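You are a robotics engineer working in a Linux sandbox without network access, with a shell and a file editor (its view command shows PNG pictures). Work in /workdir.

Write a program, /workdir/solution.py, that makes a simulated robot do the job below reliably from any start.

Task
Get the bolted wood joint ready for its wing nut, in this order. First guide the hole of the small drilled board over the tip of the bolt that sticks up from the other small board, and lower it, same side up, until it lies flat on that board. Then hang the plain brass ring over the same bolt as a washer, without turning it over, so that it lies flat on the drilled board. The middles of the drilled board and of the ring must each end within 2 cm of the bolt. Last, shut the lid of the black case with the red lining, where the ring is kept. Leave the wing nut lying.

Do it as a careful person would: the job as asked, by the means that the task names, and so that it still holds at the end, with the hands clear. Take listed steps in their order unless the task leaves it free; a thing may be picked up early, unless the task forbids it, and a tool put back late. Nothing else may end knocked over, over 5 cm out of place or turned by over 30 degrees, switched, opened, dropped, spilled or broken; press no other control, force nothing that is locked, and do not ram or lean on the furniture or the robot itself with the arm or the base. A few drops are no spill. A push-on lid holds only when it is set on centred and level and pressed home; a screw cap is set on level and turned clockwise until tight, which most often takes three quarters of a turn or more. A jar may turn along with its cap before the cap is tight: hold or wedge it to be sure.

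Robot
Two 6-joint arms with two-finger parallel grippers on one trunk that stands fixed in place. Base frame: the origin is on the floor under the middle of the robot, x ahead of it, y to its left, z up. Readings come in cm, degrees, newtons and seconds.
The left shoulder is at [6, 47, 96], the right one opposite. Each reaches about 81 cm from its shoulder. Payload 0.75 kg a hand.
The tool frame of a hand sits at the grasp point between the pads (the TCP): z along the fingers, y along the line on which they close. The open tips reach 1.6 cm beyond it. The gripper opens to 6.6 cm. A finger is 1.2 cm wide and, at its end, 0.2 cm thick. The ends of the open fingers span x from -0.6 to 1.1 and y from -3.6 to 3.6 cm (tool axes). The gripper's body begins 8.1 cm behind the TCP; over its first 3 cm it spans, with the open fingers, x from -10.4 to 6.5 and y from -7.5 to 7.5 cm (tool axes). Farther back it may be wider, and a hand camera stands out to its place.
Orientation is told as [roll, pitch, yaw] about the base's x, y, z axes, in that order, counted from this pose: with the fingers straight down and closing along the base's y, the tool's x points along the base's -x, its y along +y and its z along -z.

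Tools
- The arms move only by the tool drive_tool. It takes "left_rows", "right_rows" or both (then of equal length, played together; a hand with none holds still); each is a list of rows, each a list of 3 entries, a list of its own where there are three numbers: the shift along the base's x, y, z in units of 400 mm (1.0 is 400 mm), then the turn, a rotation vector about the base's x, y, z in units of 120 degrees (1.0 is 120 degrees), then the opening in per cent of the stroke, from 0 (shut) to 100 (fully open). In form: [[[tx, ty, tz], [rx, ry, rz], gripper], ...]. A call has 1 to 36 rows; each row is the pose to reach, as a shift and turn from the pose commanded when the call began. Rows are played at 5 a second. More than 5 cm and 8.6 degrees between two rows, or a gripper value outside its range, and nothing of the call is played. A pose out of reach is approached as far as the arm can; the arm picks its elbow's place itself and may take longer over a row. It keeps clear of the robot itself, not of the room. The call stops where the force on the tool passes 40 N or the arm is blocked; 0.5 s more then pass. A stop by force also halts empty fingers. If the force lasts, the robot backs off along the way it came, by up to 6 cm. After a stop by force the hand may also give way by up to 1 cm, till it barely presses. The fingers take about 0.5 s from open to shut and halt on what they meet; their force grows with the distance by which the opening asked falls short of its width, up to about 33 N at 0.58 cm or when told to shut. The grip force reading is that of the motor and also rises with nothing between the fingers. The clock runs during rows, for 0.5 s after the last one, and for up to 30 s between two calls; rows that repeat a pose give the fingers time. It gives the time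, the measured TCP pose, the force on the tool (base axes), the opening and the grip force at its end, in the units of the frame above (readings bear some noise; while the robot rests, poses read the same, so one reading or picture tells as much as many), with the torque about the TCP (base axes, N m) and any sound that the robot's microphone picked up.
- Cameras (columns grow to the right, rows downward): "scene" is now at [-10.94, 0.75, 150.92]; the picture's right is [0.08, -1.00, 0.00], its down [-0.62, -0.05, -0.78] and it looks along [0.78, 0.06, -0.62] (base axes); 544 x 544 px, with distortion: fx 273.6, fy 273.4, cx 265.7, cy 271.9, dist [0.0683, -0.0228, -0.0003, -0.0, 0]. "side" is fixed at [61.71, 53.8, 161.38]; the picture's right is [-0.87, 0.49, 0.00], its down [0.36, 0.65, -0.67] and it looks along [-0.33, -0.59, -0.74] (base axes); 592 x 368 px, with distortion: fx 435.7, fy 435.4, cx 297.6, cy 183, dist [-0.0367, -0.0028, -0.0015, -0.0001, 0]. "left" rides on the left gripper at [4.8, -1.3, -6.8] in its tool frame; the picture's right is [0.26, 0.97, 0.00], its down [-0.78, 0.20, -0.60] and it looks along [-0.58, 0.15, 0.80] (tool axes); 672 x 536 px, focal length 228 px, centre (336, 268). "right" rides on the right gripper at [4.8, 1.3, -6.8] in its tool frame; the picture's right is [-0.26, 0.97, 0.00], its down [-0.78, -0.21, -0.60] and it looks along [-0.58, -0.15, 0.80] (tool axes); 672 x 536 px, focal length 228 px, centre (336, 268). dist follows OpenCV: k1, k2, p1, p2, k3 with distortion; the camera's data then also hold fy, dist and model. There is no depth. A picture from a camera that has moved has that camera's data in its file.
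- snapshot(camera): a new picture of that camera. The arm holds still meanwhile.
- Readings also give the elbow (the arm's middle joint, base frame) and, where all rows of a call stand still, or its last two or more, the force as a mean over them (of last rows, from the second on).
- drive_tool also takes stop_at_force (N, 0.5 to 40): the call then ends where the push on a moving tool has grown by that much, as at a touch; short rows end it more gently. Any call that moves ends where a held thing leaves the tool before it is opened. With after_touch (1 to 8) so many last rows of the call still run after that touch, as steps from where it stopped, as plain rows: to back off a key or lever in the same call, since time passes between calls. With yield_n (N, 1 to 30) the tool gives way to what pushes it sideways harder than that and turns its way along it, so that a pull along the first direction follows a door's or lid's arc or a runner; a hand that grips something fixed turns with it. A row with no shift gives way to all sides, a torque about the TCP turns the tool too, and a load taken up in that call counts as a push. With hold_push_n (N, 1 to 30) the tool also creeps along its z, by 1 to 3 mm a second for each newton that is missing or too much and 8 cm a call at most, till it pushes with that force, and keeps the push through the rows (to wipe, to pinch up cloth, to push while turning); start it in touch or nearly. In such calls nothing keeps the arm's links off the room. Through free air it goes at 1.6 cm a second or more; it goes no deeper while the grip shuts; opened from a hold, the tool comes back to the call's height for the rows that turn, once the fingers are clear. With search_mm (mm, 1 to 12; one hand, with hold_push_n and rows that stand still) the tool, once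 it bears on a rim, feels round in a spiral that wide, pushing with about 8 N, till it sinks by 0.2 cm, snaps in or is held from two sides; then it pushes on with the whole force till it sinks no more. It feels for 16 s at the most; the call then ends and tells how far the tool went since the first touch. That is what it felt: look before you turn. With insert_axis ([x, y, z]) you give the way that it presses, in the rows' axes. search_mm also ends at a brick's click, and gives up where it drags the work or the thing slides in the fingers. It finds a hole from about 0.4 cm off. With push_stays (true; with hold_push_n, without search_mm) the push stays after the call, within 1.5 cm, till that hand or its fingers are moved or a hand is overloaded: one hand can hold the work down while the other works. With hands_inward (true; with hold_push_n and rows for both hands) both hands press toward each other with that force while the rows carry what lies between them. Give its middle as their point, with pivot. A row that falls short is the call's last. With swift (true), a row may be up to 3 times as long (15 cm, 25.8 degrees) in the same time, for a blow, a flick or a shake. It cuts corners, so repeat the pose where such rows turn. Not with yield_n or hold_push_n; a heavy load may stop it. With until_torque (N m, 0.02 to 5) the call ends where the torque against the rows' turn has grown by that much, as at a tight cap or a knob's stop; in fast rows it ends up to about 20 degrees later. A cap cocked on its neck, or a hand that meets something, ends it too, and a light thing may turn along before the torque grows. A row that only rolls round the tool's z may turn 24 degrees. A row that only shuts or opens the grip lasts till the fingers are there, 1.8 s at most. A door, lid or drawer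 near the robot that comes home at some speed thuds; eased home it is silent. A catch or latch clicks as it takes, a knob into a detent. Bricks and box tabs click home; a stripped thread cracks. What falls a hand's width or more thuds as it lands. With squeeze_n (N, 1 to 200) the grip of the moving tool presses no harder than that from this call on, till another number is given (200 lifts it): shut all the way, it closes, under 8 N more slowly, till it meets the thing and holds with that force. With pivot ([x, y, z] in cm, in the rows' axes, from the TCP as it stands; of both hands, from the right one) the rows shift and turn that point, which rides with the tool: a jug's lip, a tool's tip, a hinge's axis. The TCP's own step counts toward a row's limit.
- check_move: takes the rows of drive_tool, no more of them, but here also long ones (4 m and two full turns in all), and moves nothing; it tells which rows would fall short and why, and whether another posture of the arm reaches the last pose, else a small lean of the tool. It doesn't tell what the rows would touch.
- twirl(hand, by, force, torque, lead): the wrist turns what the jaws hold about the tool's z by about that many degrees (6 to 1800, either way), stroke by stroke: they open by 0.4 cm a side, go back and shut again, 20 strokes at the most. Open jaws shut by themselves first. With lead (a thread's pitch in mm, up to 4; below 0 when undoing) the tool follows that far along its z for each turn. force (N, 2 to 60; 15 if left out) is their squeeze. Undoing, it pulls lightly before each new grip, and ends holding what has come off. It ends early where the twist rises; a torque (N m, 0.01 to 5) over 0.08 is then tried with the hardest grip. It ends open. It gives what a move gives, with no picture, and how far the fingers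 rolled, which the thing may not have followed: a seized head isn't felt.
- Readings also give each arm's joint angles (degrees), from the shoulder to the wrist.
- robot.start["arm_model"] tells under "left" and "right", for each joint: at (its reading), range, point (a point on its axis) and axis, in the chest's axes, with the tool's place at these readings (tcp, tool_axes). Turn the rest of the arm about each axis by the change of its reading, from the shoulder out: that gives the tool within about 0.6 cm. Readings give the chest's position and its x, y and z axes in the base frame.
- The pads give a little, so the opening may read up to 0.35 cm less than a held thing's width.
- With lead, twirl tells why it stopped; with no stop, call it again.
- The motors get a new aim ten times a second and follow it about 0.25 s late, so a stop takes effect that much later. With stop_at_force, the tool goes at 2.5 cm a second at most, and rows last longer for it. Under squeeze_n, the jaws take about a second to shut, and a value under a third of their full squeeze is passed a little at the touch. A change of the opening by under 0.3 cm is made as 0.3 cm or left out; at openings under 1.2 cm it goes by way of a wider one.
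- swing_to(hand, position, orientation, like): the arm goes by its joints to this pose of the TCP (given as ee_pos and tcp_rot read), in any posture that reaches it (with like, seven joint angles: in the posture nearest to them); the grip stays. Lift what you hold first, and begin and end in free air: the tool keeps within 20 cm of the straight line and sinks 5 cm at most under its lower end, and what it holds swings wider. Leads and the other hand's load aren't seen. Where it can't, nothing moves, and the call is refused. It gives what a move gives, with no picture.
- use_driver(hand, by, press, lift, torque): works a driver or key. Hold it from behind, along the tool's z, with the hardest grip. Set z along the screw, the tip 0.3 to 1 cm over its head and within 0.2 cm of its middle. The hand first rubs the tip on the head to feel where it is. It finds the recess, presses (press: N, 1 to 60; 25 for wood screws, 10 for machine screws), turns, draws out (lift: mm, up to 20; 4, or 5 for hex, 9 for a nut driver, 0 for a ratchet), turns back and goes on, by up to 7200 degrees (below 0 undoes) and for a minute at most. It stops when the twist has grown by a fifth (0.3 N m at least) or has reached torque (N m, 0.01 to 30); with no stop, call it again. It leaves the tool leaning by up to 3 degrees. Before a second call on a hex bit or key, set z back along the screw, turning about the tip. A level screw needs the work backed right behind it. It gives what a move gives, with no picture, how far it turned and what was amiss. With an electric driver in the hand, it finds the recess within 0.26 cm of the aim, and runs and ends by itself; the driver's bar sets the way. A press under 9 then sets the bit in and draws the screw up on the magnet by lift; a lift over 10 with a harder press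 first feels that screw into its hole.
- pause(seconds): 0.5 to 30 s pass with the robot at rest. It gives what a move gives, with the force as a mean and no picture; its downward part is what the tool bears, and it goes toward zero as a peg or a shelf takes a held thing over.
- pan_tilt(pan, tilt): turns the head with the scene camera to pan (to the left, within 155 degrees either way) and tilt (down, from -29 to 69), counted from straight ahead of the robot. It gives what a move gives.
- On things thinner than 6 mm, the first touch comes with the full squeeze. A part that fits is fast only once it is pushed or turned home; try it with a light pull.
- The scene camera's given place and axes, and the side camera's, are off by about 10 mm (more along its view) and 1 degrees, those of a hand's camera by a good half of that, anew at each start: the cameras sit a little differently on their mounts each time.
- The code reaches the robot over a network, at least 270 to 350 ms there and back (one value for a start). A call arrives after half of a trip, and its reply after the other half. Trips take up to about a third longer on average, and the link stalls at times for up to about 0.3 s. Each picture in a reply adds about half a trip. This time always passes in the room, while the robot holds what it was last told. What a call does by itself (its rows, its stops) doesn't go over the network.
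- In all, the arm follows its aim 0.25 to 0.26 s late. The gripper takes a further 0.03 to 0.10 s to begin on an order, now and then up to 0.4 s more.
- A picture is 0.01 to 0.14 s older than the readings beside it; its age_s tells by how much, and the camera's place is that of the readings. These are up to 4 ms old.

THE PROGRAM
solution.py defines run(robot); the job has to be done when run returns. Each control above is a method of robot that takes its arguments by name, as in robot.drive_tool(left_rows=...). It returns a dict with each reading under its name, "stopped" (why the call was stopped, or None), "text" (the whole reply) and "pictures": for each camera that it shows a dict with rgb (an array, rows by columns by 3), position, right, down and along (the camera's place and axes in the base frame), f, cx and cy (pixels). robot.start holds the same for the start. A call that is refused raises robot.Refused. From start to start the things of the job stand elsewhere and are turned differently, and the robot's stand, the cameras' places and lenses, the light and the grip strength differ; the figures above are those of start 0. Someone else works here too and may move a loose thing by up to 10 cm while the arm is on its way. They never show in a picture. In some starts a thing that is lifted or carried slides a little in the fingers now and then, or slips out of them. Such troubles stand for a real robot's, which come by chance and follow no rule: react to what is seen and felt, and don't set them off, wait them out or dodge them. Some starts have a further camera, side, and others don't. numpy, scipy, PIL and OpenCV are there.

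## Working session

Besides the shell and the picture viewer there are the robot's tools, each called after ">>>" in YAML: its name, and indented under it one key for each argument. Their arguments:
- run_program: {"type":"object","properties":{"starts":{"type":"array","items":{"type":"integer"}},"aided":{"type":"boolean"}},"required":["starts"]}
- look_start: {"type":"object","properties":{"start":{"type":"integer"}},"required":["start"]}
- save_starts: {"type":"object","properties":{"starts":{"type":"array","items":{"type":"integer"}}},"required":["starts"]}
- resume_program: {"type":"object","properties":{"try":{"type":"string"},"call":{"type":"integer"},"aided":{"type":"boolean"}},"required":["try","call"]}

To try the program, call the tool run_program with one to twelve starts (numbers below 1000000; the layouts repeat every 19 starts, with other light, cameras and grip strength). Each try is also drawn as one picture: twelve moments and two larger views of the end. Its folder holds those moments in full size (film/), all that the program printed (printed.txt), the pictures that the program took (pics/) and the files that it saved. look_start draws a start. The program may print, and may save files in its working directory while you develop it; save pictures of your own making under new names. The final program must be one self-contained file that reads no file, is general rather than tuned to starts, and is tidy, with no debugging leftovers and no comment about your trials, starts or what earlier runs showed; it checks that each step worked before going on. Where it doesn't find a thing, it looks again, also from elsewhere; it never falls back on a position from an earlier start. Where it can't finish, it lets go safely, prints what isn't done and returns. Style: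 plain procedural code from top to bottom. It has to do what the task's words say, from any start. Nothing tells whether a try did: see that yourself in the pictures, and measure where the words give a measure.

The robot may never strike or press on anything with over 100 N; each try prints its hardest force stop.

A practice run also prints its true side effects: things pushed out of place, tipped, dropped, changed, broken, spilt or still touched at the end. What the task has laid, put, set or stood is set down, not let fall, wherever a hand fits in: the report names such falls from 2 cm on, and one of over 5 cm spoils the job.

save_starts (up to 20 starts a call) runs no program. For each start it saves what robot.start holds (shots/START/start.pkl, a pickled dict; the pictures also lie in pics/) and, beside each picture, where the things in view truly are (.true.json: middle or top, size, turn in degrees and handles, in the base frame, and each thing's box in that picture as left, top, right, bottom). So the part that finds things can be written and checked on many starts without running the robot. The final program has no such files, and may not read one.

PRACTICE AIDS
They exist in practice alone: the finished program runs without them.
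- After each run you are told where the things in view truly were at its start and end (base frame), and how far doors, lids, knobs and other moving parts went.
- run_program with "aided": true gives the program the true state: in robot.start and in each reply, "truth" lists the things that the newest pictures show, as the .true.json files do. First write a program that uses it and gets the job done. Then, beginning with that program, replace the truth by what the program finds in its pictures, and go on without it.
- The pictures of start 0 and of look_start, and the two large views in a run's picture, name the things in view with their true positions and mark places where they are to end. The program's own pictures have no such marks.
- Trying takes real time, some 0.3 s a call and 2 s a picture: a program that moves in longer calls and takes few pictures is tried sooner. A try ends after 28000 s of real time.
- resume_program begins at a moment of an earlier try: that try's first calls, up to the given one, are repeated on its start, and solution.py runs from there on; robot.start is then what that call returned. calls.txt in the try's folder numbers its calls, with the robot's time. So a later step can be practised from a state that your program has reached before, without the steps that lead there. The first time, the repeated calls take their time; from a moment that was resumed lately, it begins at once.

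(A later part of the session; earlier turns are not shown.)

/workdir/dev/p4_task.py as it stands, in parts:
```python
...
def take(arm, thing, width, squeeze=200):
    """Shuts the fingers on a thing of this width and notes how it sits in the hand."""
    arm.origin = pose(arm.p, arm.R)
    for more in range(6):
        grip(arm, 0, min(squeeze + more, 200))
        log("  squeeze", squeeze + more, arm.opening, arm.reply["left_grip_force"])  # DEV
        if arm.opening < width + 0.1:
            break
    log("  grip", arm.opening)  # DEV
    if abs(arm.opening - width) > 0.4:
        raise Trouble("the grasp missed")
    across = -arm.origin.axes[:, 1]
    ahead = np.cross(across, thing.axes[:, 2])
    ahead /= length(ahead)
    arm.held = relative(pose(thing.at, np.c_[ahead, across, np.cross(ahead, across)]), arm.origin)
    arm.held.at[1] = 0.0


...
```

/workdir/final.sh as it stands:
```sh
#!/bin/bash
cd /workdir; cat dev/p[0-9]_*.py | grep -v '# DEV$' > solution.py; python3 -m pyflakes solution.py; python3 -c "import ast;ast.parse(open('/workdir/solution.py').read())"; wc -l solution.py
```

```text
truly, at the start (base frame, cm): drilled board middle [39.1, 20.9, 80.9], turned -90.0 degrees; board with bolt middle [45.7, 10.2, 83.1], turned -33.0 degrees; brass ring middle [37.9, -10.3, 85.4], turned -90.0 degrees; red-lined case lid middle [52.7, -15.4, 92.2], turned to 104.0 degrees (shut 0.0, open 104.0); cleaner spray trigger middle [41.7, -30.1, 102.6], turned to -0.0 degrees (shut 0.0, open 22.0); weed control spray trigger middle [50.9, -29.5, 102.6], turned to -0.0 degrees (shut 0.0, open 22.0); cleaner spray bottle middle [39.3, -32.8, 93.5], turned -132.0 degrees; buffing pad middle [37.9, -10.3, 82.9], turned -90.0 degrees; weed control spray bottle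 middle [48.5, -32.2, 93.5], turned -132.0 degrees; red-lined case middle [42.0, -14.8, 82.5], turned -93.0 degrees; coiled black cable middle [43.8, -18.4, 81.6]; glue bottle cap middle [30.8, -48.3, 91.1], turned -150.0 degrees; glue bottle middle [30.8, -48.3, 86.2], turned -150.0 degrees; smoked plastic case lid middle [69.9, -12.1, 104.3], turned to -0.0 degrees (shut 0.0, open 100.0); smoked plastic case middle [70.0, -12.1, 101.0], turned -90.0 degrees; wing nut middle [57.0, 13.0, 81.0], turned -90.0 degrees
truly, at the end (base frame, cm): drilled board middle [45.8, 10.1, 82.8], turned -107.0 degrees; board with bolt middle [45.7, 10.2, 83.1], turned -33.0 degrees; brass ring middle [46.2, 10.0, 84.2], turned -71.0 degrees; red-lined case lid middle [41.8, -15.0, 86.2], turned to -0.0 degrees (shut 0.0, open 104.0); buffing pad middle [37.6, -10.6, 82.9], turned -89.0 degrees; cleaner spray trigger middle [41.7, -30.1, 102.6], turned to -0.0 degrees (shut 0.0, open 22.0); red-lined case middle [41.8, -15.1, 82.5], turned -92.0 degrees; coiled black cable middle [43.7, -18.7, 81.6]; cleaner spray bottle middle [39.3, -32.8, 93.5], turned -132.0 degrees; weed control spray trigger middle [50.9, -29.5, 102.6], turned to -0.0 degrees (shut 0.0, open 22.0); weed control spray bottle middle [48.5, -32.2, 93.5], turned -132.0 degrees; small screwdriver middle [52.7, 31.2, 82.0], turned -2.0 degrees; wing nut middle [57.0, 13.0, 81.0], turned -90.0 degrees; pliers handle middle [48.7, 33.6, 80.4], turned to 0.0 degrees (shut 0.0, open 30.0); pliers middle [48.5, 35.5, 80.4], turned -12.0 degrees; bent chrome tube middle [57.6, 30.3, 81.1], turned -106.0 degrees
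truly, parts that move: red-lined case lid turns from 0 (shut) to 104 (open) degrees: 104 at the start, -0 to 104 on the way, -0 at the end; cleaner spray trigger turns from 0 (shut) to 22 (open) degrees: -0 at the start, -0 to -0 on the way, -0 at the end; weed control spray trigger turns from 0 (shut) to 22 (open) degrees: -0 at the start, -0 to -0 on the way, -0 at the end; smoked plastic case lid turns from 0 (shut) to 100 (open) degrees: -0 at the start, -0 to -0 on the way, -0 at the end; pliers handle turns from 0 (shut) to 30 (open) degrees: 0 at the start, 0 to 0 on the way, 0 at the end; oilstone box lid turns from 0 (shut) to 108 (open) degrees: 108 at the start, 108 to 108 on the way, 108 at the end; parts organiser lid turns from 0 (shut) to 92 (open) degrees: -0 at the start, -0 to -0 on the way, -0 at the end; clear storage box lid turns from 0 (shut) to 100 (open) degrees: -0 at the start, -0 to -0 on the way, -0 at the end
mount_board: the thing slipped out of the fingers
check_board: the drilled board is not on the bolt
mount_board: the thing slipped out of the fingers
check_board: the drilled board is not on the bolt

start 90: the program ran to its end; ended at 203 s after 115 calls; force stops 0; side effects: none; picture: runs/032_start90/film.png
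truly, at the start (base frame, cm): drilled board middle [42.0, 21.2, 80.9], turned -90.0 degrees; board with bolt middle [43.1, 7.4, 83.1], turned -95.0 degrees; brass ring middle [37.9, -10.3, 85.4], turned -90.0 degrees; red-lined case lid middle [52.7, -15.4, 92.2], turned to 104.0 degrees (shut 0.0, open 104.0); cleaner spray trigger middle [41.7, -30.1, 102.6], turned to -0.0 degrees (shut 0.0, open 22.0); weed control spray trigger middle [50.9, -29.5, 102.6], turned to -0.0 degrees (shut 0.0, open 22.0); cleaner spray bottle middle [39.3, -32.8, 93.5], turned -132.0 degrees; buffing pad middle [37.9, -10.3, 82.9], turned -90.0 degrees; red-lined case middle [42.0, -14.8, 82.5], turned -93.0 degrees; weed control spray bottle middle [48.5, -32.2, 93.5], turned -132.0 degrees; coiled black cable middle [43.8, -18.4, 81.6]; glue bottle cap middle [30.8, -48.3, 91.1], turned -150.0 degrees; smoked plastic case lid middle [69.9, -12.1, 104.3], turned to -0.0 degrees (shut 0.0, open 100.0); smoked plastic case middle [70.0, -12.1, 101.0], turned -90.0 degrees; glue bottle middle [30.8, -48.3, 86.2], turned -150.0 degrees; wing nut middle [57.0, 13.0, 81.0], turned -90.0 degrees
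truly, at the end (base frame, cm): drilled board middle [43.2, 7.4, 82.8], turned -110.0 degrees; board with bolt middle [43.2, 7.5, 83.1], turned -95.0 degrees; brass ring middle [43.4, 7.4, 84.2], turned -70.0 degrees; red-lined case lid middle [42.1, -14.9, 86.2], turned to -0.0 degrees (shut 0.0, open 104.0); buffing pad middle [38.0, -10.4, 82.9], turned -89.0 degrees; red-lined case middle [42.1, -14.9, 82.5], turned -92.0 degrees; cleaner spray trigger middle [41.7, -30.1, 102.6], turned to -0.0 degrees (shut 0.0, open 22.0); coiled black cable middle [43.9, -18.5, 81.6]; cleaner spray bottle middle [39.3, -32.8, 93.5], turned -132.0 degrees; weed control spray trigger middle [50.9, -29.5, 102.6], turned to -0.0 degrees (shut 0.0, open 22.0); weed control spray bottle middle [48.5, -32.2, 93.5], turned -132.0 degrees; small screwdriver middle [52.7, 31.2, 82.0], turned -2.0 degrees; wing nut middle [57.0, 13.0, 81.0], turned -90.0 degrees; pliers handle middle [48.7, 33.6, 80.4], turned to 0.0 degrees (shut 0.0, open 30.0); pliers middle [48.5, 35.5, 80.4], turned -12.0 degrees; bent chrome tube middle [57.6, 30.3, 81.1], turned -106.0 degrees
truly, parts that move: red-lined case lid turns from 0 (shut) to 104 (open) degrees: 104 at the start, -0 to 104 on the way, -0 at the end; cleaner spray trigger turns from 0 (shut) to 22 (open) degrees: -0 at the start, -0 to -0 on the way, -0 at the end; weed control spray trigger turns from 0 (shut) to 22 (open) degrees: -0 at the start, -0 to -0 on the way, -0 at the end; smoked plastic case lid turns from 0 (shut) to 100 (open) degrees: -0 at the start, -0 to -0 on the way, -0 at the end; pliers handle turns from 0 (shut) to 30 (open) degrees: 0 at the start, 0 to 0 on the way, 0 at the end; parts organiser lid turns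 from 0 (shut) to 92 (open) degrees: -0 at the start, -0 to -0 on the way, -0 at the end; clear storage box lid turns from 0 (shut) to 100 (open) degrees: -0 at the start, -0 to -0 on the way, -0 at the end
```

View /workdir/runs/032_start88/film.png

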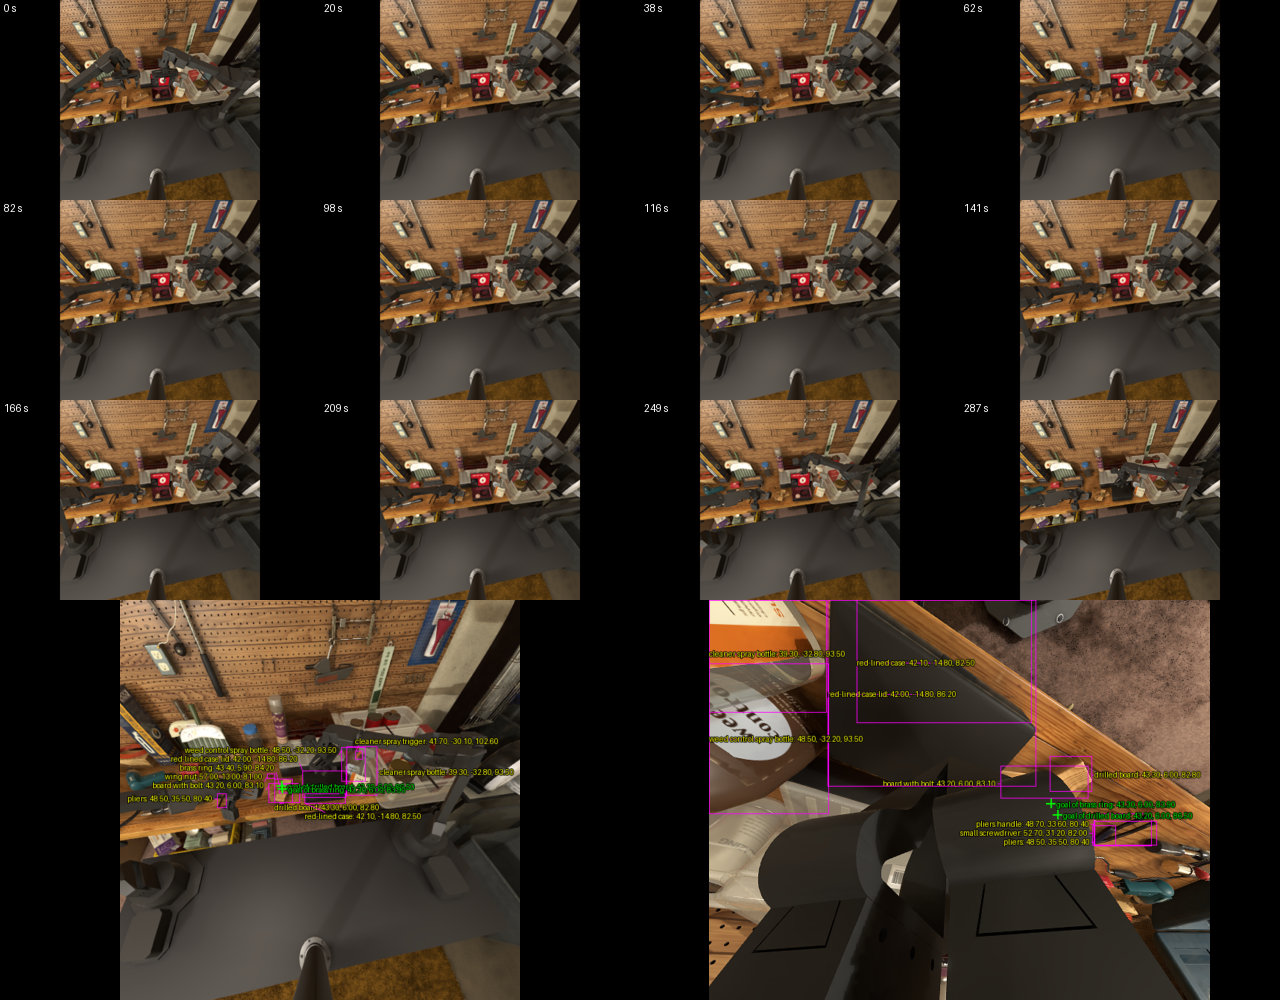

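```bash
cd /workdir && for s in 84 85 88; do echo == $s; head -60 runs/032_start$s/calls.txt | cut -c1-150; ls runs/032_start$s/pics | grep png | tr '\n' ' '; done; cat mont.py
```

```text
== 84
1 2.9 s drive_tool
2 4.2 s drive_tool
3 4.5 s snapshot
4 9.9 s drive_tool
5 15.3 s drive_tool
6 15.6 s snapshot
7 17.4 s drive_tool
8 17.7 s snapshot
9 19.7 s drive_tool
10 20.0 s snapshot
11 21.8 s drive_tool
12 23.1 s drive_tool
13 23.5 s snapshot
14 28.1 s drive_tool
15 29.3 s drive_tool
16 29.6 s snapshot
17 31.6 s drive_tool
18 31.9 s snapshot
19 35.0 s drive_tool
20 37.1 s drive_tool
21 38.9 s drive_tool
22 39.3 s snapshot
23 42.0 s drive_tool
24 42.3 s snapshot
25 44.1 s drive_tool
26 44.4 s snapshot
27 46.7 s drive_tool
28 47.0 s snapshot
29 48.9 s drive_tool
30 49.2 s snapshot
31 51.2 s drive_tool
32 51.5 s snapshot
33 54.0 s drive_tool
34 55.9 s drive_tool
35 57.1 s drive_tool
36 57.4 s snapshot
37 60.1 s drive_tool
38 61.3 s drive_tool
39 61.6 s snapshot
40 63.4 s drive_tool
41 64.8 s drive_tool
42 65.2 s snapshot
43 66.7 s drive_tool
44 67.0 s snapshot
45 68.5 s drive_tool
46 68.9 s snapshot
47 71.4 s drive_tool
48 73.5 s drive_tool
49 76.2 s drive_tool
50 78.9 s drive_tool
51 81.0 s drive_tool
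52 82.5 s drive_tool
53 84.5 s drive_tool
54 86.2 s drive_tool
55 86.5 s snapshot
56 88.7 s drive_tool
57 89.0 s snapshot
58 91.7 s drive_tool
59 93.0 s drive_tool
60 93.2 s snapshot
000_left.png 000_right.png 000_scene.png 000_side.png 003_right.png 008_left.png 010_left.png 012_left.png 016_left.png 020_left.png 022_left.png 027_left.png 030_left.png 032_left.png 034_left.png 037_left.png 039_left.png 044_left.png 048_left.png 051_left.png 054_left.png 056_left.png 068_left.png 070_left.png 074_left.png 076_left.png 079_left.png 081_left.png 086_left.png 096_left.png 101_left.png 107_right.png 124_left.png 134_left.png == 85
1 2.3 s drive_tool
2 3.6 s drive_tool
3 4.0 s snapshot
4 10.6 s drive_tool
5 11.9 s drive_tool
6 17.2 s drive_tool
7 17.5 s snapshot
8 19.4 s drive_tool
9 19.8 s snapshot
10 21.8 s drive_tool
11 22.1 s snapshot
12 24.0 s drive_tool
13 25.2 s drive_tool
14 25.6 s snapshot
15 30.2 s drive_tool
16 31.4 s drive_tool
17 31.8 s snapshot
18 33.9 s drive_tool
19 34.3 s snapshot
20 37.0 s drive_tool
21 39.1 s drive_tool
22 41.0 s drive_tool
23 41.3 s snapshot
24 43.6 s drive_tool
25 44.9 s drive_tool
26 45.2 s snapshot
27 47.2 s drive_tool
28 47.5 s snapshot
29 49.6 s drive_tool
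30 50.0 s snapshot
31 51.9 s drive_tool
32 52.3 s snapshot
33 54.0 s drive_tool
34 54.4 s snapshot
35 56.5 s drive_tool
36 56.8 s snapshot
37 59.3 s drive_tool
38 61.2 s drive_tool
39 61.5 s snapshot
40 64.4 s drive_tool
41 65.7 s drive_tool
42 66.0 s snapshot
43 68.0 s drive_tool
44 68.4 s snapshot
45 71.2 s drive_tool
46 73.1 s drive_tool
47 75.8 s drive_tool
48 78.1 s drive_tool
49 80.2 s drive_tool
50 81.6 s drive_tool
51 83.9 s drive_tool
52 85.5 s drive_tool
53 86.8 s drive_tool
54 87.1 s snapshot
55 89.4 s drive_tool
56 89.7 s snapshot
57 92.8 s drive_tool
58 94.1 s drive_tool
59 94.5 s snapshot
60 96.8 s drive_tool
000_left.png 000_right.png 000_scene.png 000_side.png 003_right.png 009_left.png 011_left.png 013_left.png 017_left.png 021_left.png 023_left.png 028_left.png 032_left.png 034_left.png 037_left.png 039_left.png 041_left.png 044_left.png 047_left.png 051_left.png 054_left.png 067_left.png 069_left.png 073_left.png 075_left.png 079_left.png 081_left.png 088_left.png 096_left.png 101_left.png 107_right.png 124_left.png 135_left.png == 88
1 3.0 s drive_tool
2 3.4 s snapshot
3 8.8 s drive_tool
4 14.3 s drive_tool
5 14.8 s snapshot
6 16.6 s drive_tool
7 17.1 s snapshot
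8 19.2 s drive_tool
9 19.6 s snapshot
10 21.4 s drive_tool
11 22.7 s drive_tool
12 23.1 s snapshot
13 27.2 s drive_tool
14 27.5 s snapshot
15 29.6 s drive_tool
16 30.1 s snapshot
17 32.2 s drive_tool
18 32.7 s snapshot
19 34.6 s drive_tool
20 35.0 s snapshot
21 37.1 s drive_tool
22 37.5 s snapshot
23 40.1 s drive_tool
24 41.7 s drive_tool
25 42.1 s snapshot
26 45.1 s drive_tool
27 47.1 s drive_tool
28 49.2 s drive_tool
29 50.7 s drive_tool
30 51.1 s snapshot
31 54.1 s drive_tool
32 56.8 s drive_tool
33 58.1 s drive_tool
34 58.5 s snapshot
35 62.4 s drive_tool
36 63.8 s drive_tool
37 64.2 s snapshot
38 66.7 s drive_tool
39 67.1 s snapshot
40 69.5 s drive_tool
41 70.9 s drive_tool
42 72.8 s drive_tool
43 75.0 s drive_tool
44 77.1 s drive_tool
45 79.0 s drive_tool
46 79.6 s snapshot
47 81.7 s drive_tool
48 82.1 s snapshot
49 84.5 s drive_tool
50 84.8 s snapshot
51 87.4 s drive_tool
52 88.8 s drive_tool
53 91.0 s drive_tool
54 93.1 s drive_tool
55 95.2 s drive_tool
56 95.6 s snapshot
57 97.9 s drive_tool
58 98.2 s snapshot
59 100.8 s drive_tool
60 101.2 s snapshot
000_left.png 000_right.png 000_scene.png 000_side.png 002_right.png 007_left.png 009_left.png 011_left.png 015_left.png 018_left.png 020_left.png 023_left.png 025_left.png 027_left.png 031_left.png 038_left.png 043_left.png 047_left.png 049_left.png 058_left.png 061_left.png 063_left.png 071_left.png 073_left.png 076_left.png 079_left.png 081_left.png 083_left.png 090_left.png 092_left.png 095_left.png 097_left.png 099_left.png 102_left.png 106_left.png 110_left.png 112_left.png 114_left.png 117_left.png 119_left.png 124_left.png 126_left.png 128_left.png 138_left.png 140_left.png 142_left.png 145_left.png 147_left.png 149_left.png 155_left.png 164_left.png 169_left.png 174_right.png 191_left.png 201_left.png import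 cv2,sys,numpy as np
def mont(ims,cols,out,scale=1):
    h=max(i.shape[0] for i in ims); w=max(i.shape[1] for i in ims)
    rows=(len(ims)+cols-1)//cols
    M=np.zeros((rows*h,cols*w,3),np.uint8)
    for k,i in enumerate(ims):
        M[(k//cols)*h:(k//cols)*h+i.shape[0],(k%cols)*w:(k%cols)*w+i.shape[1]]=i
    if scale!=1: M=cv2.resize(M,None,fx=scale,fy=scale,interpolation=cv2.INTER_AREA if scale<1 else cv2.INTER_CUBIC)
    cv2.imwrite(out,M)
if __name__=='__main__':
    out=sys.argv[1]; cols=int(sys.argv[2]); sc=float(sys.argv[3])
    mont([cv2.imread(f) for f in sys.argv[4:]],cols,out,sc)
```

```bash
cd /workdir && P=runs/032_start88/pics && python mont.py /tmp/a.png 4 0.6 $P/027_left.png $P/031_left.png $P/038_left.png $P/043_left.png $P/047_left.png $P/049_left.png $P/058_left.png $P/063_left.png $P/071_left.png $P/076_left.png $P/083_left.png $P/099_left.png && P=runs/032_start84/pics Q=runs/032_start85/pics && python mont.py /tmp/b.png 4 0.6 $P/016_left.png $P/020_left.png $P/022_left.png $P/027_left.png $Q/017_left.png $Q/021_left.png $Q/023_left.png $Q/028_left.png
```

```text
(no output)
```

View /tmp/a.png

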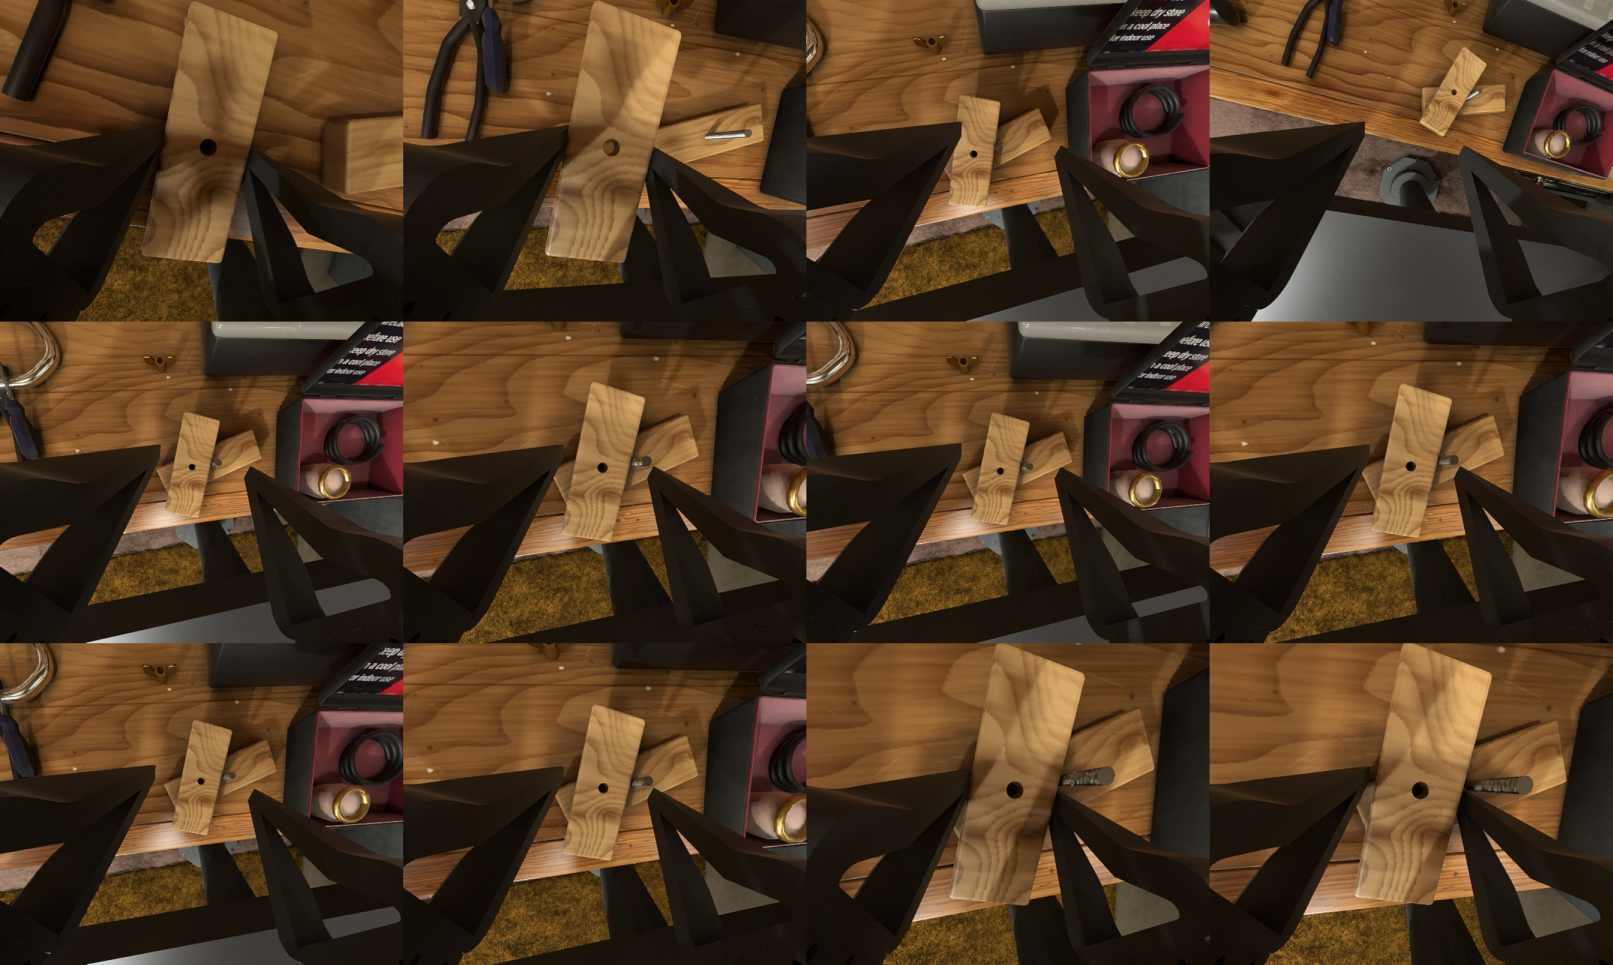

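View /tmp/b.png

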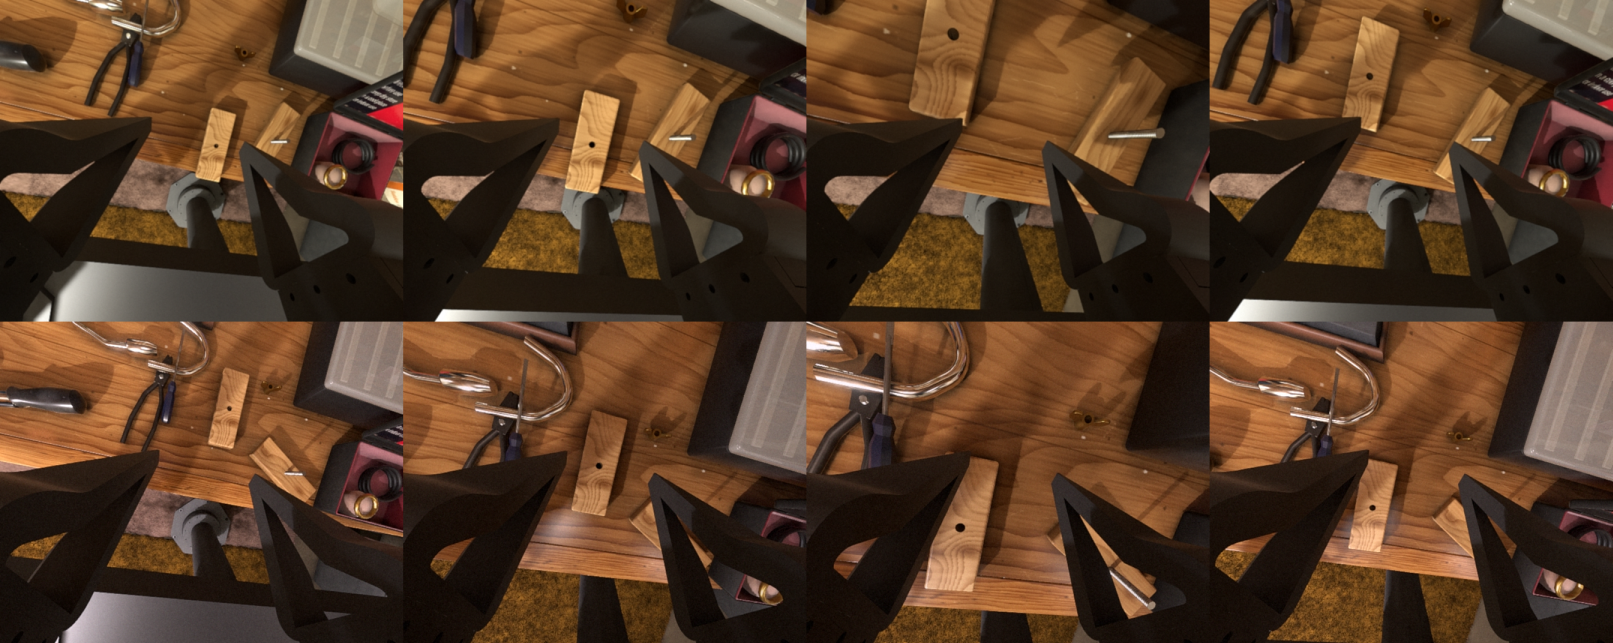

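```bash
cd /workdir && cp solution.py dev/final_032.txt && grep -n "for _ in range(6):" dev/p*.py && sed -i '/Does a step till its check passes/{n;s/range(6)/range(8)/}' dev/p4_task.py && ./final.sh 2>/dev/null; diff solution.py dev/final_032.txt; python -c "import ast;ast.parse(open('/workdir/solution.py').read())"
```

```text
dev/p4_task.py:161:    for _ in range(6):
1159 solution.py
772c772
<     for _ in range(8):
---
>     for _ in range(6):
```

>>> run_program:
  starts: [91,92,93,94,95,96,97,98,99,100,101,102]

```text
start 91: the program ran to its end; ended at 174 s after 97 calls; force stops 0; side effects: none; picture: runs/033_start91/film.png
truly, at the start (base frame, cm): drilled board middle [53.3, 19.4, 80.9], turned -90.0 degrees; board with bolt middle [41.2, 5.6, 83.1], turned 93.0 degrees; brass ring middle [37.9, -10.3, 85.4], turned -90.0 degrees; red-lined case lid middle [52.7, -15.4, 92.2], turned to 104.0 degrees (shut 0.0, open 104.0); cleaner spray trigger middle [41.7, -30.1, 102.6], turned to -0.0 degrees (shut 0.0, open 22.0); buffing pad middle [37.9, -10.3, 82.9], turned -90.0 degrees; weed control spray trigger middle [50.9, -29.5, 102.6], turned to -0.0 degrees (shut 0.0, open 22.0); cleaner spray bottle middle [39.3, -32.8, 93.5], turned -132.0 degrees; red-lined case middle [42.0, -14.8, 82.5], turned -93.0 degrees; coiled black cable middle [43.8, -18.4, 81.6]; weed control spray bottle middle [48.5, -32.2, 93.5], turned -132.0 degrees; glue bottle cap middle [30.8, -48.3, 91.1], turned -150.0 degrees; wing nut middle [57.0, 13.0, 81.0], turned -90.0 degrees; 30 mm bolt middle [59.6, 3.0, 80.9], turned -75.0 degrees; small screwdriver middle [52.7, 31.2, 82.0], turned -2.0 degrees; smoked plastic case lid middle [69.9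, -12.2, 104.3], turned to -0.0 degrees (shut 0.0, open 100.0)
truly, at the end (base frame, cm): drilled board middle [41.5, 5.5, 82.8], turned -114.0 degrees; board with bolt middle [41.4, 5.5, 83.1], turned 93.0 degrees; brass ring middle [41.6, 5.3, 84.2], turned -75.0 degrees; red-lined case lid middle [42.1, -14.7, 86.2], turned to -0.0 degrees (shut 0.0, open 104.0); buffing pad middle [37.9, -10.3, 82.9], turned -90.0 degrees; cleaner spray trigger middle [41.7, -30.1, 102.6], turned to -0.0 degrees (shut 0.0, open 22.0); red-lined case middle [42.2, -14.7, 82.5], turned -93.0 degrees; coiled black cable middle [44.0, -18.3, 81.6]; cleaner spray bottle middle [39.3, -32.8, 93.5], turned -132.0 degrees; weed control spray bottle middle [48.5, -32.2, 93.5], turned -132.0 degrees; small screwdriver middle [52.7, 31.2, 82.0], turned -2.0 degrees; wing nut middle [57.0, 13.0, 81.0], turned -90.0 degrees; 50 mm bolt middle [59.9, -16.6, 80.9], turned -75.0 degrees; pliers handle middle [48.7, 33.6, 80.4], turned to 0.0 degrees (shut 0.0, open 30.0); 40 mm bolt middle [59.7, -6.8, 80.9], turned -75.0 degrees; pliers middle [48.5, 35.5, 80.4], turned -12.0 degrees
truly, parts that move: red-lined case lid turns from 0 (shut) to 104 (open) degrees: 104 at the start, -0 to 104 on the way, -0 at the end; cleaner spray trigger turns from 0 (shut) to 22 (open) degrees: -0 at the start, -0 to -0 on the way, -0 at the end; weed control spray trigger turns from 0 (shut) to 22 (open) degrees: -0 at the start, -0 to -0 on the way, -0 at the end; smoked plastic case lid turns from 0 (shut) to 100 (open) degrees: -0 at the start, -0 to -0 on the way, -0 at the end; pliers handle turns from 0 (shut) to 30 (open) degrees: 0 at the start, 0 to 0 on the way, 0 at the end; oilstone box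 lid turns from 0 (shut) to 108 (open) degrees: 108 at the start, 108 to 108 on the way, 108 at the end; clear storage box lid turns from 0 (shut) to 100 (open) degrees: -0 at the start, -0 to -0 on the way, -0 at the end; parts organiser lid turns from 0 (shut) to 92 (open) degrees: -0 at the start, -0 to -0 on the way, -0 at the end

start 92: the program ran to its end; ended at 181 s after 100 calls; force stops 0; side effects: none; picture: runs/033_start92/film.png
truly, at the start (base frame, cm): drilled board middle [41.4, 18.5, 80.9], turned -90.0 degrees; board with bolt middle [42.4, 2.9, 83.1], turned 176.0 degrees; brass ring middle [37.9, -10.3, 85.4], turned -90.0 degrees; red-lined case lid middle [52.7, -15.4, 92.2], turned to 104.0 degrees (shut 0.0, open 104.0); cleaner spray trigger middle [41.7, -30.1, 102.6], turned to -0.0 degrees (shut 0.0, open 22.0); weed control spray trigger middle [50.9, -29.5, 102.6], turned to -0.0 degrees (shut 0.0, open 22.0); cleaner spray bottle middle [39.3, -32.8, 93.5], turned -132.0 degrees; buffing pad middle [37.9, -10.3, 82.9], turned -90.0 degrees; weed control spray bottle middle [48.5, -32.2, 93.5], turned -132.0 degrees; red-lined case middle [42.0, -14.8, 82.5], turned -93.0 degrees; coiled black cable middle [43.8, -18.4, 81.6]; glue bottle cap middle [30.8, -48.3, 91.1], turned -150.0 degrees; glue bottle middle [30.8, -48.3, 86.2], turned -150.0 degrees; smoked plastic case lid middle [69.9, -12.1, 104.3], turned to -0.0 degrees (shut 0.0, open 100.0); wing nut middle [57.0, 13.0, 81.0], turned -90.0 degrees; small screwdriver middle [52.7, 31.2, 82.0], turned -2.0 degrees
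truly, at the end (base frame, cm): drilled board middle [42.5, 2.9, 82.8], turned -105.0 degrees; board with bolt middle [42.4, 2.9, 83.1], turned 176.0 degrees; brass ring middle [42.5, 2.7, 84.2], turned -75.0 degrees; red-lined case lid middle [42.0, -14.6, 86.2], turned to -0.0 degrees (shut 0.0, open 104.0); buffing pad middle [37.9, -10.2, 82.9], turned -89.0 degrees; cleaner spray trigger middle [41.7, -30.1, 102.6], turned to -0.0 degrees (shut 0.0, open 22.0); red-lined case middle [42.1, -14.6, 82.5], turned -92.0 degrees; coiled black cable middle [44.0, -18.2, 81.6]; cleaner spray bottle middle [39.3, -32.8, 93.5], turned -132.0 degrees; weed control spray trigger middle [50.9, -29.5, 102.6], turned to -0.0 degrees (shut 0.0, open 22.0); weed control spray bottle middle [48.5, -32.2, 93.5], turned -132.0 degrees; small screwdriver middle [52.7, 31.2, 82.0], turned -2.0 degrees; wing nut middle [57.0, 13.0, 81.0], turned -90.0 degrees; pliers handle middle [48.7, 33.6, 80.4], turned to 0.0 degrees (shut 0.0, open 30.0); pliers middle [48.5, 35.5, 80.4], turned -12.0 degrees; bent chrome tube middle [57.6, 30.3, 81.1], turned -106.0 degrees
truly, parts that move: red-lined case lid turns from 0 (shut) to 104 (open) degrees: 104 at the start, -0 to 104 on the way, -0 at the end; cleaner spray trigger turns from 0 (shut) to 22 (open) degrees: -0 at the start, -0 to -0 on the way, -0 at the end; weed control spray trigger turns from 0 (shut) to 22 (open) degrees: -0 at the start, -0 to -0 on the way, -0 at the end; smoked plastic case lid turns from 0 (shut) to 100 (open) degrees: -0 at the start, -0 to -0 on the way, -0 at the end; pliers handle turns from 0 (shut) to 30 (open) degrees: 0 at the start, 0 to 0 on the way, 0 at the end; parts organiser lid turns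 from 0 (shut) to 92 (open) degrees: -0 at the start, -0 to -0 on the way, -0 at the end; clear storage box lid turns from 0 (shut) to 100 (open) degrees: -0 at the start, -0 to -0 on the way, -0 at the end
mount_board: the hand could not close in
check_board: the drilled board is not on the bolt

start 93: the program ran to its end; ended at 239 s after 139 calls; force stops 0; side effects: none; picture: runs/033_start93/film.png
truly, at the start (base frame, cm): drilled board middle [45.7, 23.2, 80.9], turned -90.0 degrees; board with bolt middle [51.9, 5.9, 83.1], turned -123.0 degrees; brass ring middle [42.9, -10.3, 85.4], turned -90.0 degrees; red-lined case lid middle [57.7, -15.4, 92.2], turned to 104.0 degrees (shut 0.0, open 104.0); buffing pad middle [42.9, -10.3, 82.9], turned -90.0 degrees; cleaner spray bottle middle [44.3, -32.8, 93.5], turned -132.0 degrees; weed control spray trigger middle [55.9, -29.5, 102.6], turned to -0.0 degrees (shut 0.0, open 22.0); red-lined case middle [47.0, -14.8, 82.5], turned -93.0 degrees; coiled black cable middle [48.8, -18.4, 81.6]; weed control spray bottle middle [53.5, -32.2, 93.5], turned -132.0 degrees; glue bottle cap middle [35.8, -48.3, 91.1], turned -150.0 degrees; glue bottle middle [35.8, -48.3, 86.2], turned -150.0 degrees
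truly, at the end (base frame, cm): drilled board middle [51.8, 6.4, 82.8], turned -121.0 degrees; board with bolt middle [51.7, 6.5, 83.1], turned -122.0 degrees; brass ring middle [52.1, 6.4, 84.2], turned -76.0 degrees; red-lined case lid middle [47.0, -14.7, 86.2], turned to -0.0 degrees (shut 0.0, open 104.0); buffing pad middle [43.0, -10.3, 82.9], turned -90.0 degrees; cleaner spray trigger middle [46.7, -30.1, 102.6], turned to -0.0 degrees (shut 0.0, open 22.0); red-lined case middle [47.1, -14.7, 82.5], turned -93.0 degrees; coiled black cable middle [48.9, -18.4, 81.6]; cleaner spray bottle middle [44.3, -32.8, 93.5], turned -132.0 degrees; weed control spray trigger middle [55.9, -29.5, 102.6], turned to -0.0 degrees (shut 0.0, open 22.0); weed control spray bottle middle [53.5, -32.2, 93.5], turned -132.0 degrees; small screwdriver middle [57.7, 31.2, 82.0], turned -2.0 degrees; wing nut middle [62.0, 13.0, 81.0], turned -90.0 degrees; pliers handle middle [53.7, 33.6, 80.4], turned to 0.0 degrees (shut 0.0, open 30.0); pliers middle [53.5, 35.5, 80.4], turned -12.0 degrees; bent chrome tube middle [62.7, 30.3, 81.1], turned -106.0 degrees
truly, parts that move: red-lined case lid turns from 0 (shut) to 104 (open) degrees: 104 at the start, -0 to 104 on the way, -0 at the end; weed control spray trigger turns from 0 (shut) to 22 (open) degrees: -0 at the start, -0 to -0 on the way, -0 at the end; cleaner spray trigger turns from 0 (shut) to 22 (open) degrees: -0 at the start, -0 to -0 on the way, -0 at the end; pliers handle turns from 0 (shut) to 30 (open) degrees: 0 at the start, 0 to 0 on the way, 0 at the end; oilstone box lid turns from 0 (shut) to 108 (open) degrees: 108 at the start, 108 to 108 on the way, 108 at the end; parts organiser lid turns from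 0 (shut) to 92 (open) degrees: -0 at the start, -0 to -0 on the way, -0 at the end; smoked plastic case lid turns from 0 (shut) to 100 (open) degrees: -0 at the start, -0 to -0 on the way, -0 at the end; clear storage box lid turns from 0 (shut) to 100 (open) degrees: -0 at the start, -0 to -0 on the way, -0 at the end

start 94: the program ran to its end; ended at 192 s after 109 calls; force stops 0; side effects: none; picture: runs/033_start94/film.png
truly, at the start (base frame, cm): drilled board middle [46.2, 18.5, 80.9], turned -90.0 degrees; board with bolt middle [47.5, 3.0, 83.1], turned 84.0 degrees; brass ring middle [42.9, -15.3, 85.4], turned -90.0 degrees; red-lined case lid middle [57.7, -20.4, 92.2], turned to 104.0 degrees (shut 0.0, open 104.0); cleaner spray trigger middle [46.7, -35.1, 102.6], turned to -0.0 degrees (shut 0.0, open 22.0); weed control spray trigger middle [55.9, -34.5, 102.6], turned to -0.0 degrees (shut 0.0, open 22.0); cleaner spray bottle middle [44.3, -37.8, 93.5], turned -132.0 degrees; buffing pad middle [42.9, -15.3, 82.9], turned -90.0 degrees; weed control spray bottle middle [53.5, -37.2, 93.5], turned -132.0 degrees; red-lined case middle [47.0, -19.8, 82.5], turned -93.0 degrees; coiled black cable middle [48.8, -23.4, 81.6]; glue bottle cap middle [35.8, -53.3, 91.1], turned -150.0 degrees; glue bottle middle [35.8, -53.3, 86.2], turned -150.0 degrees; putty tin middle [46.3, -58.5, 90.8], turned -150.0 degrees; steel rod middle [50.3, -61.2, 97.2], turned 2.0 degrees; smoked plastic case lid middle [74.9, -17.1, 104.3], turned to -0.0 degrees (shut 0.0, open 100.0)
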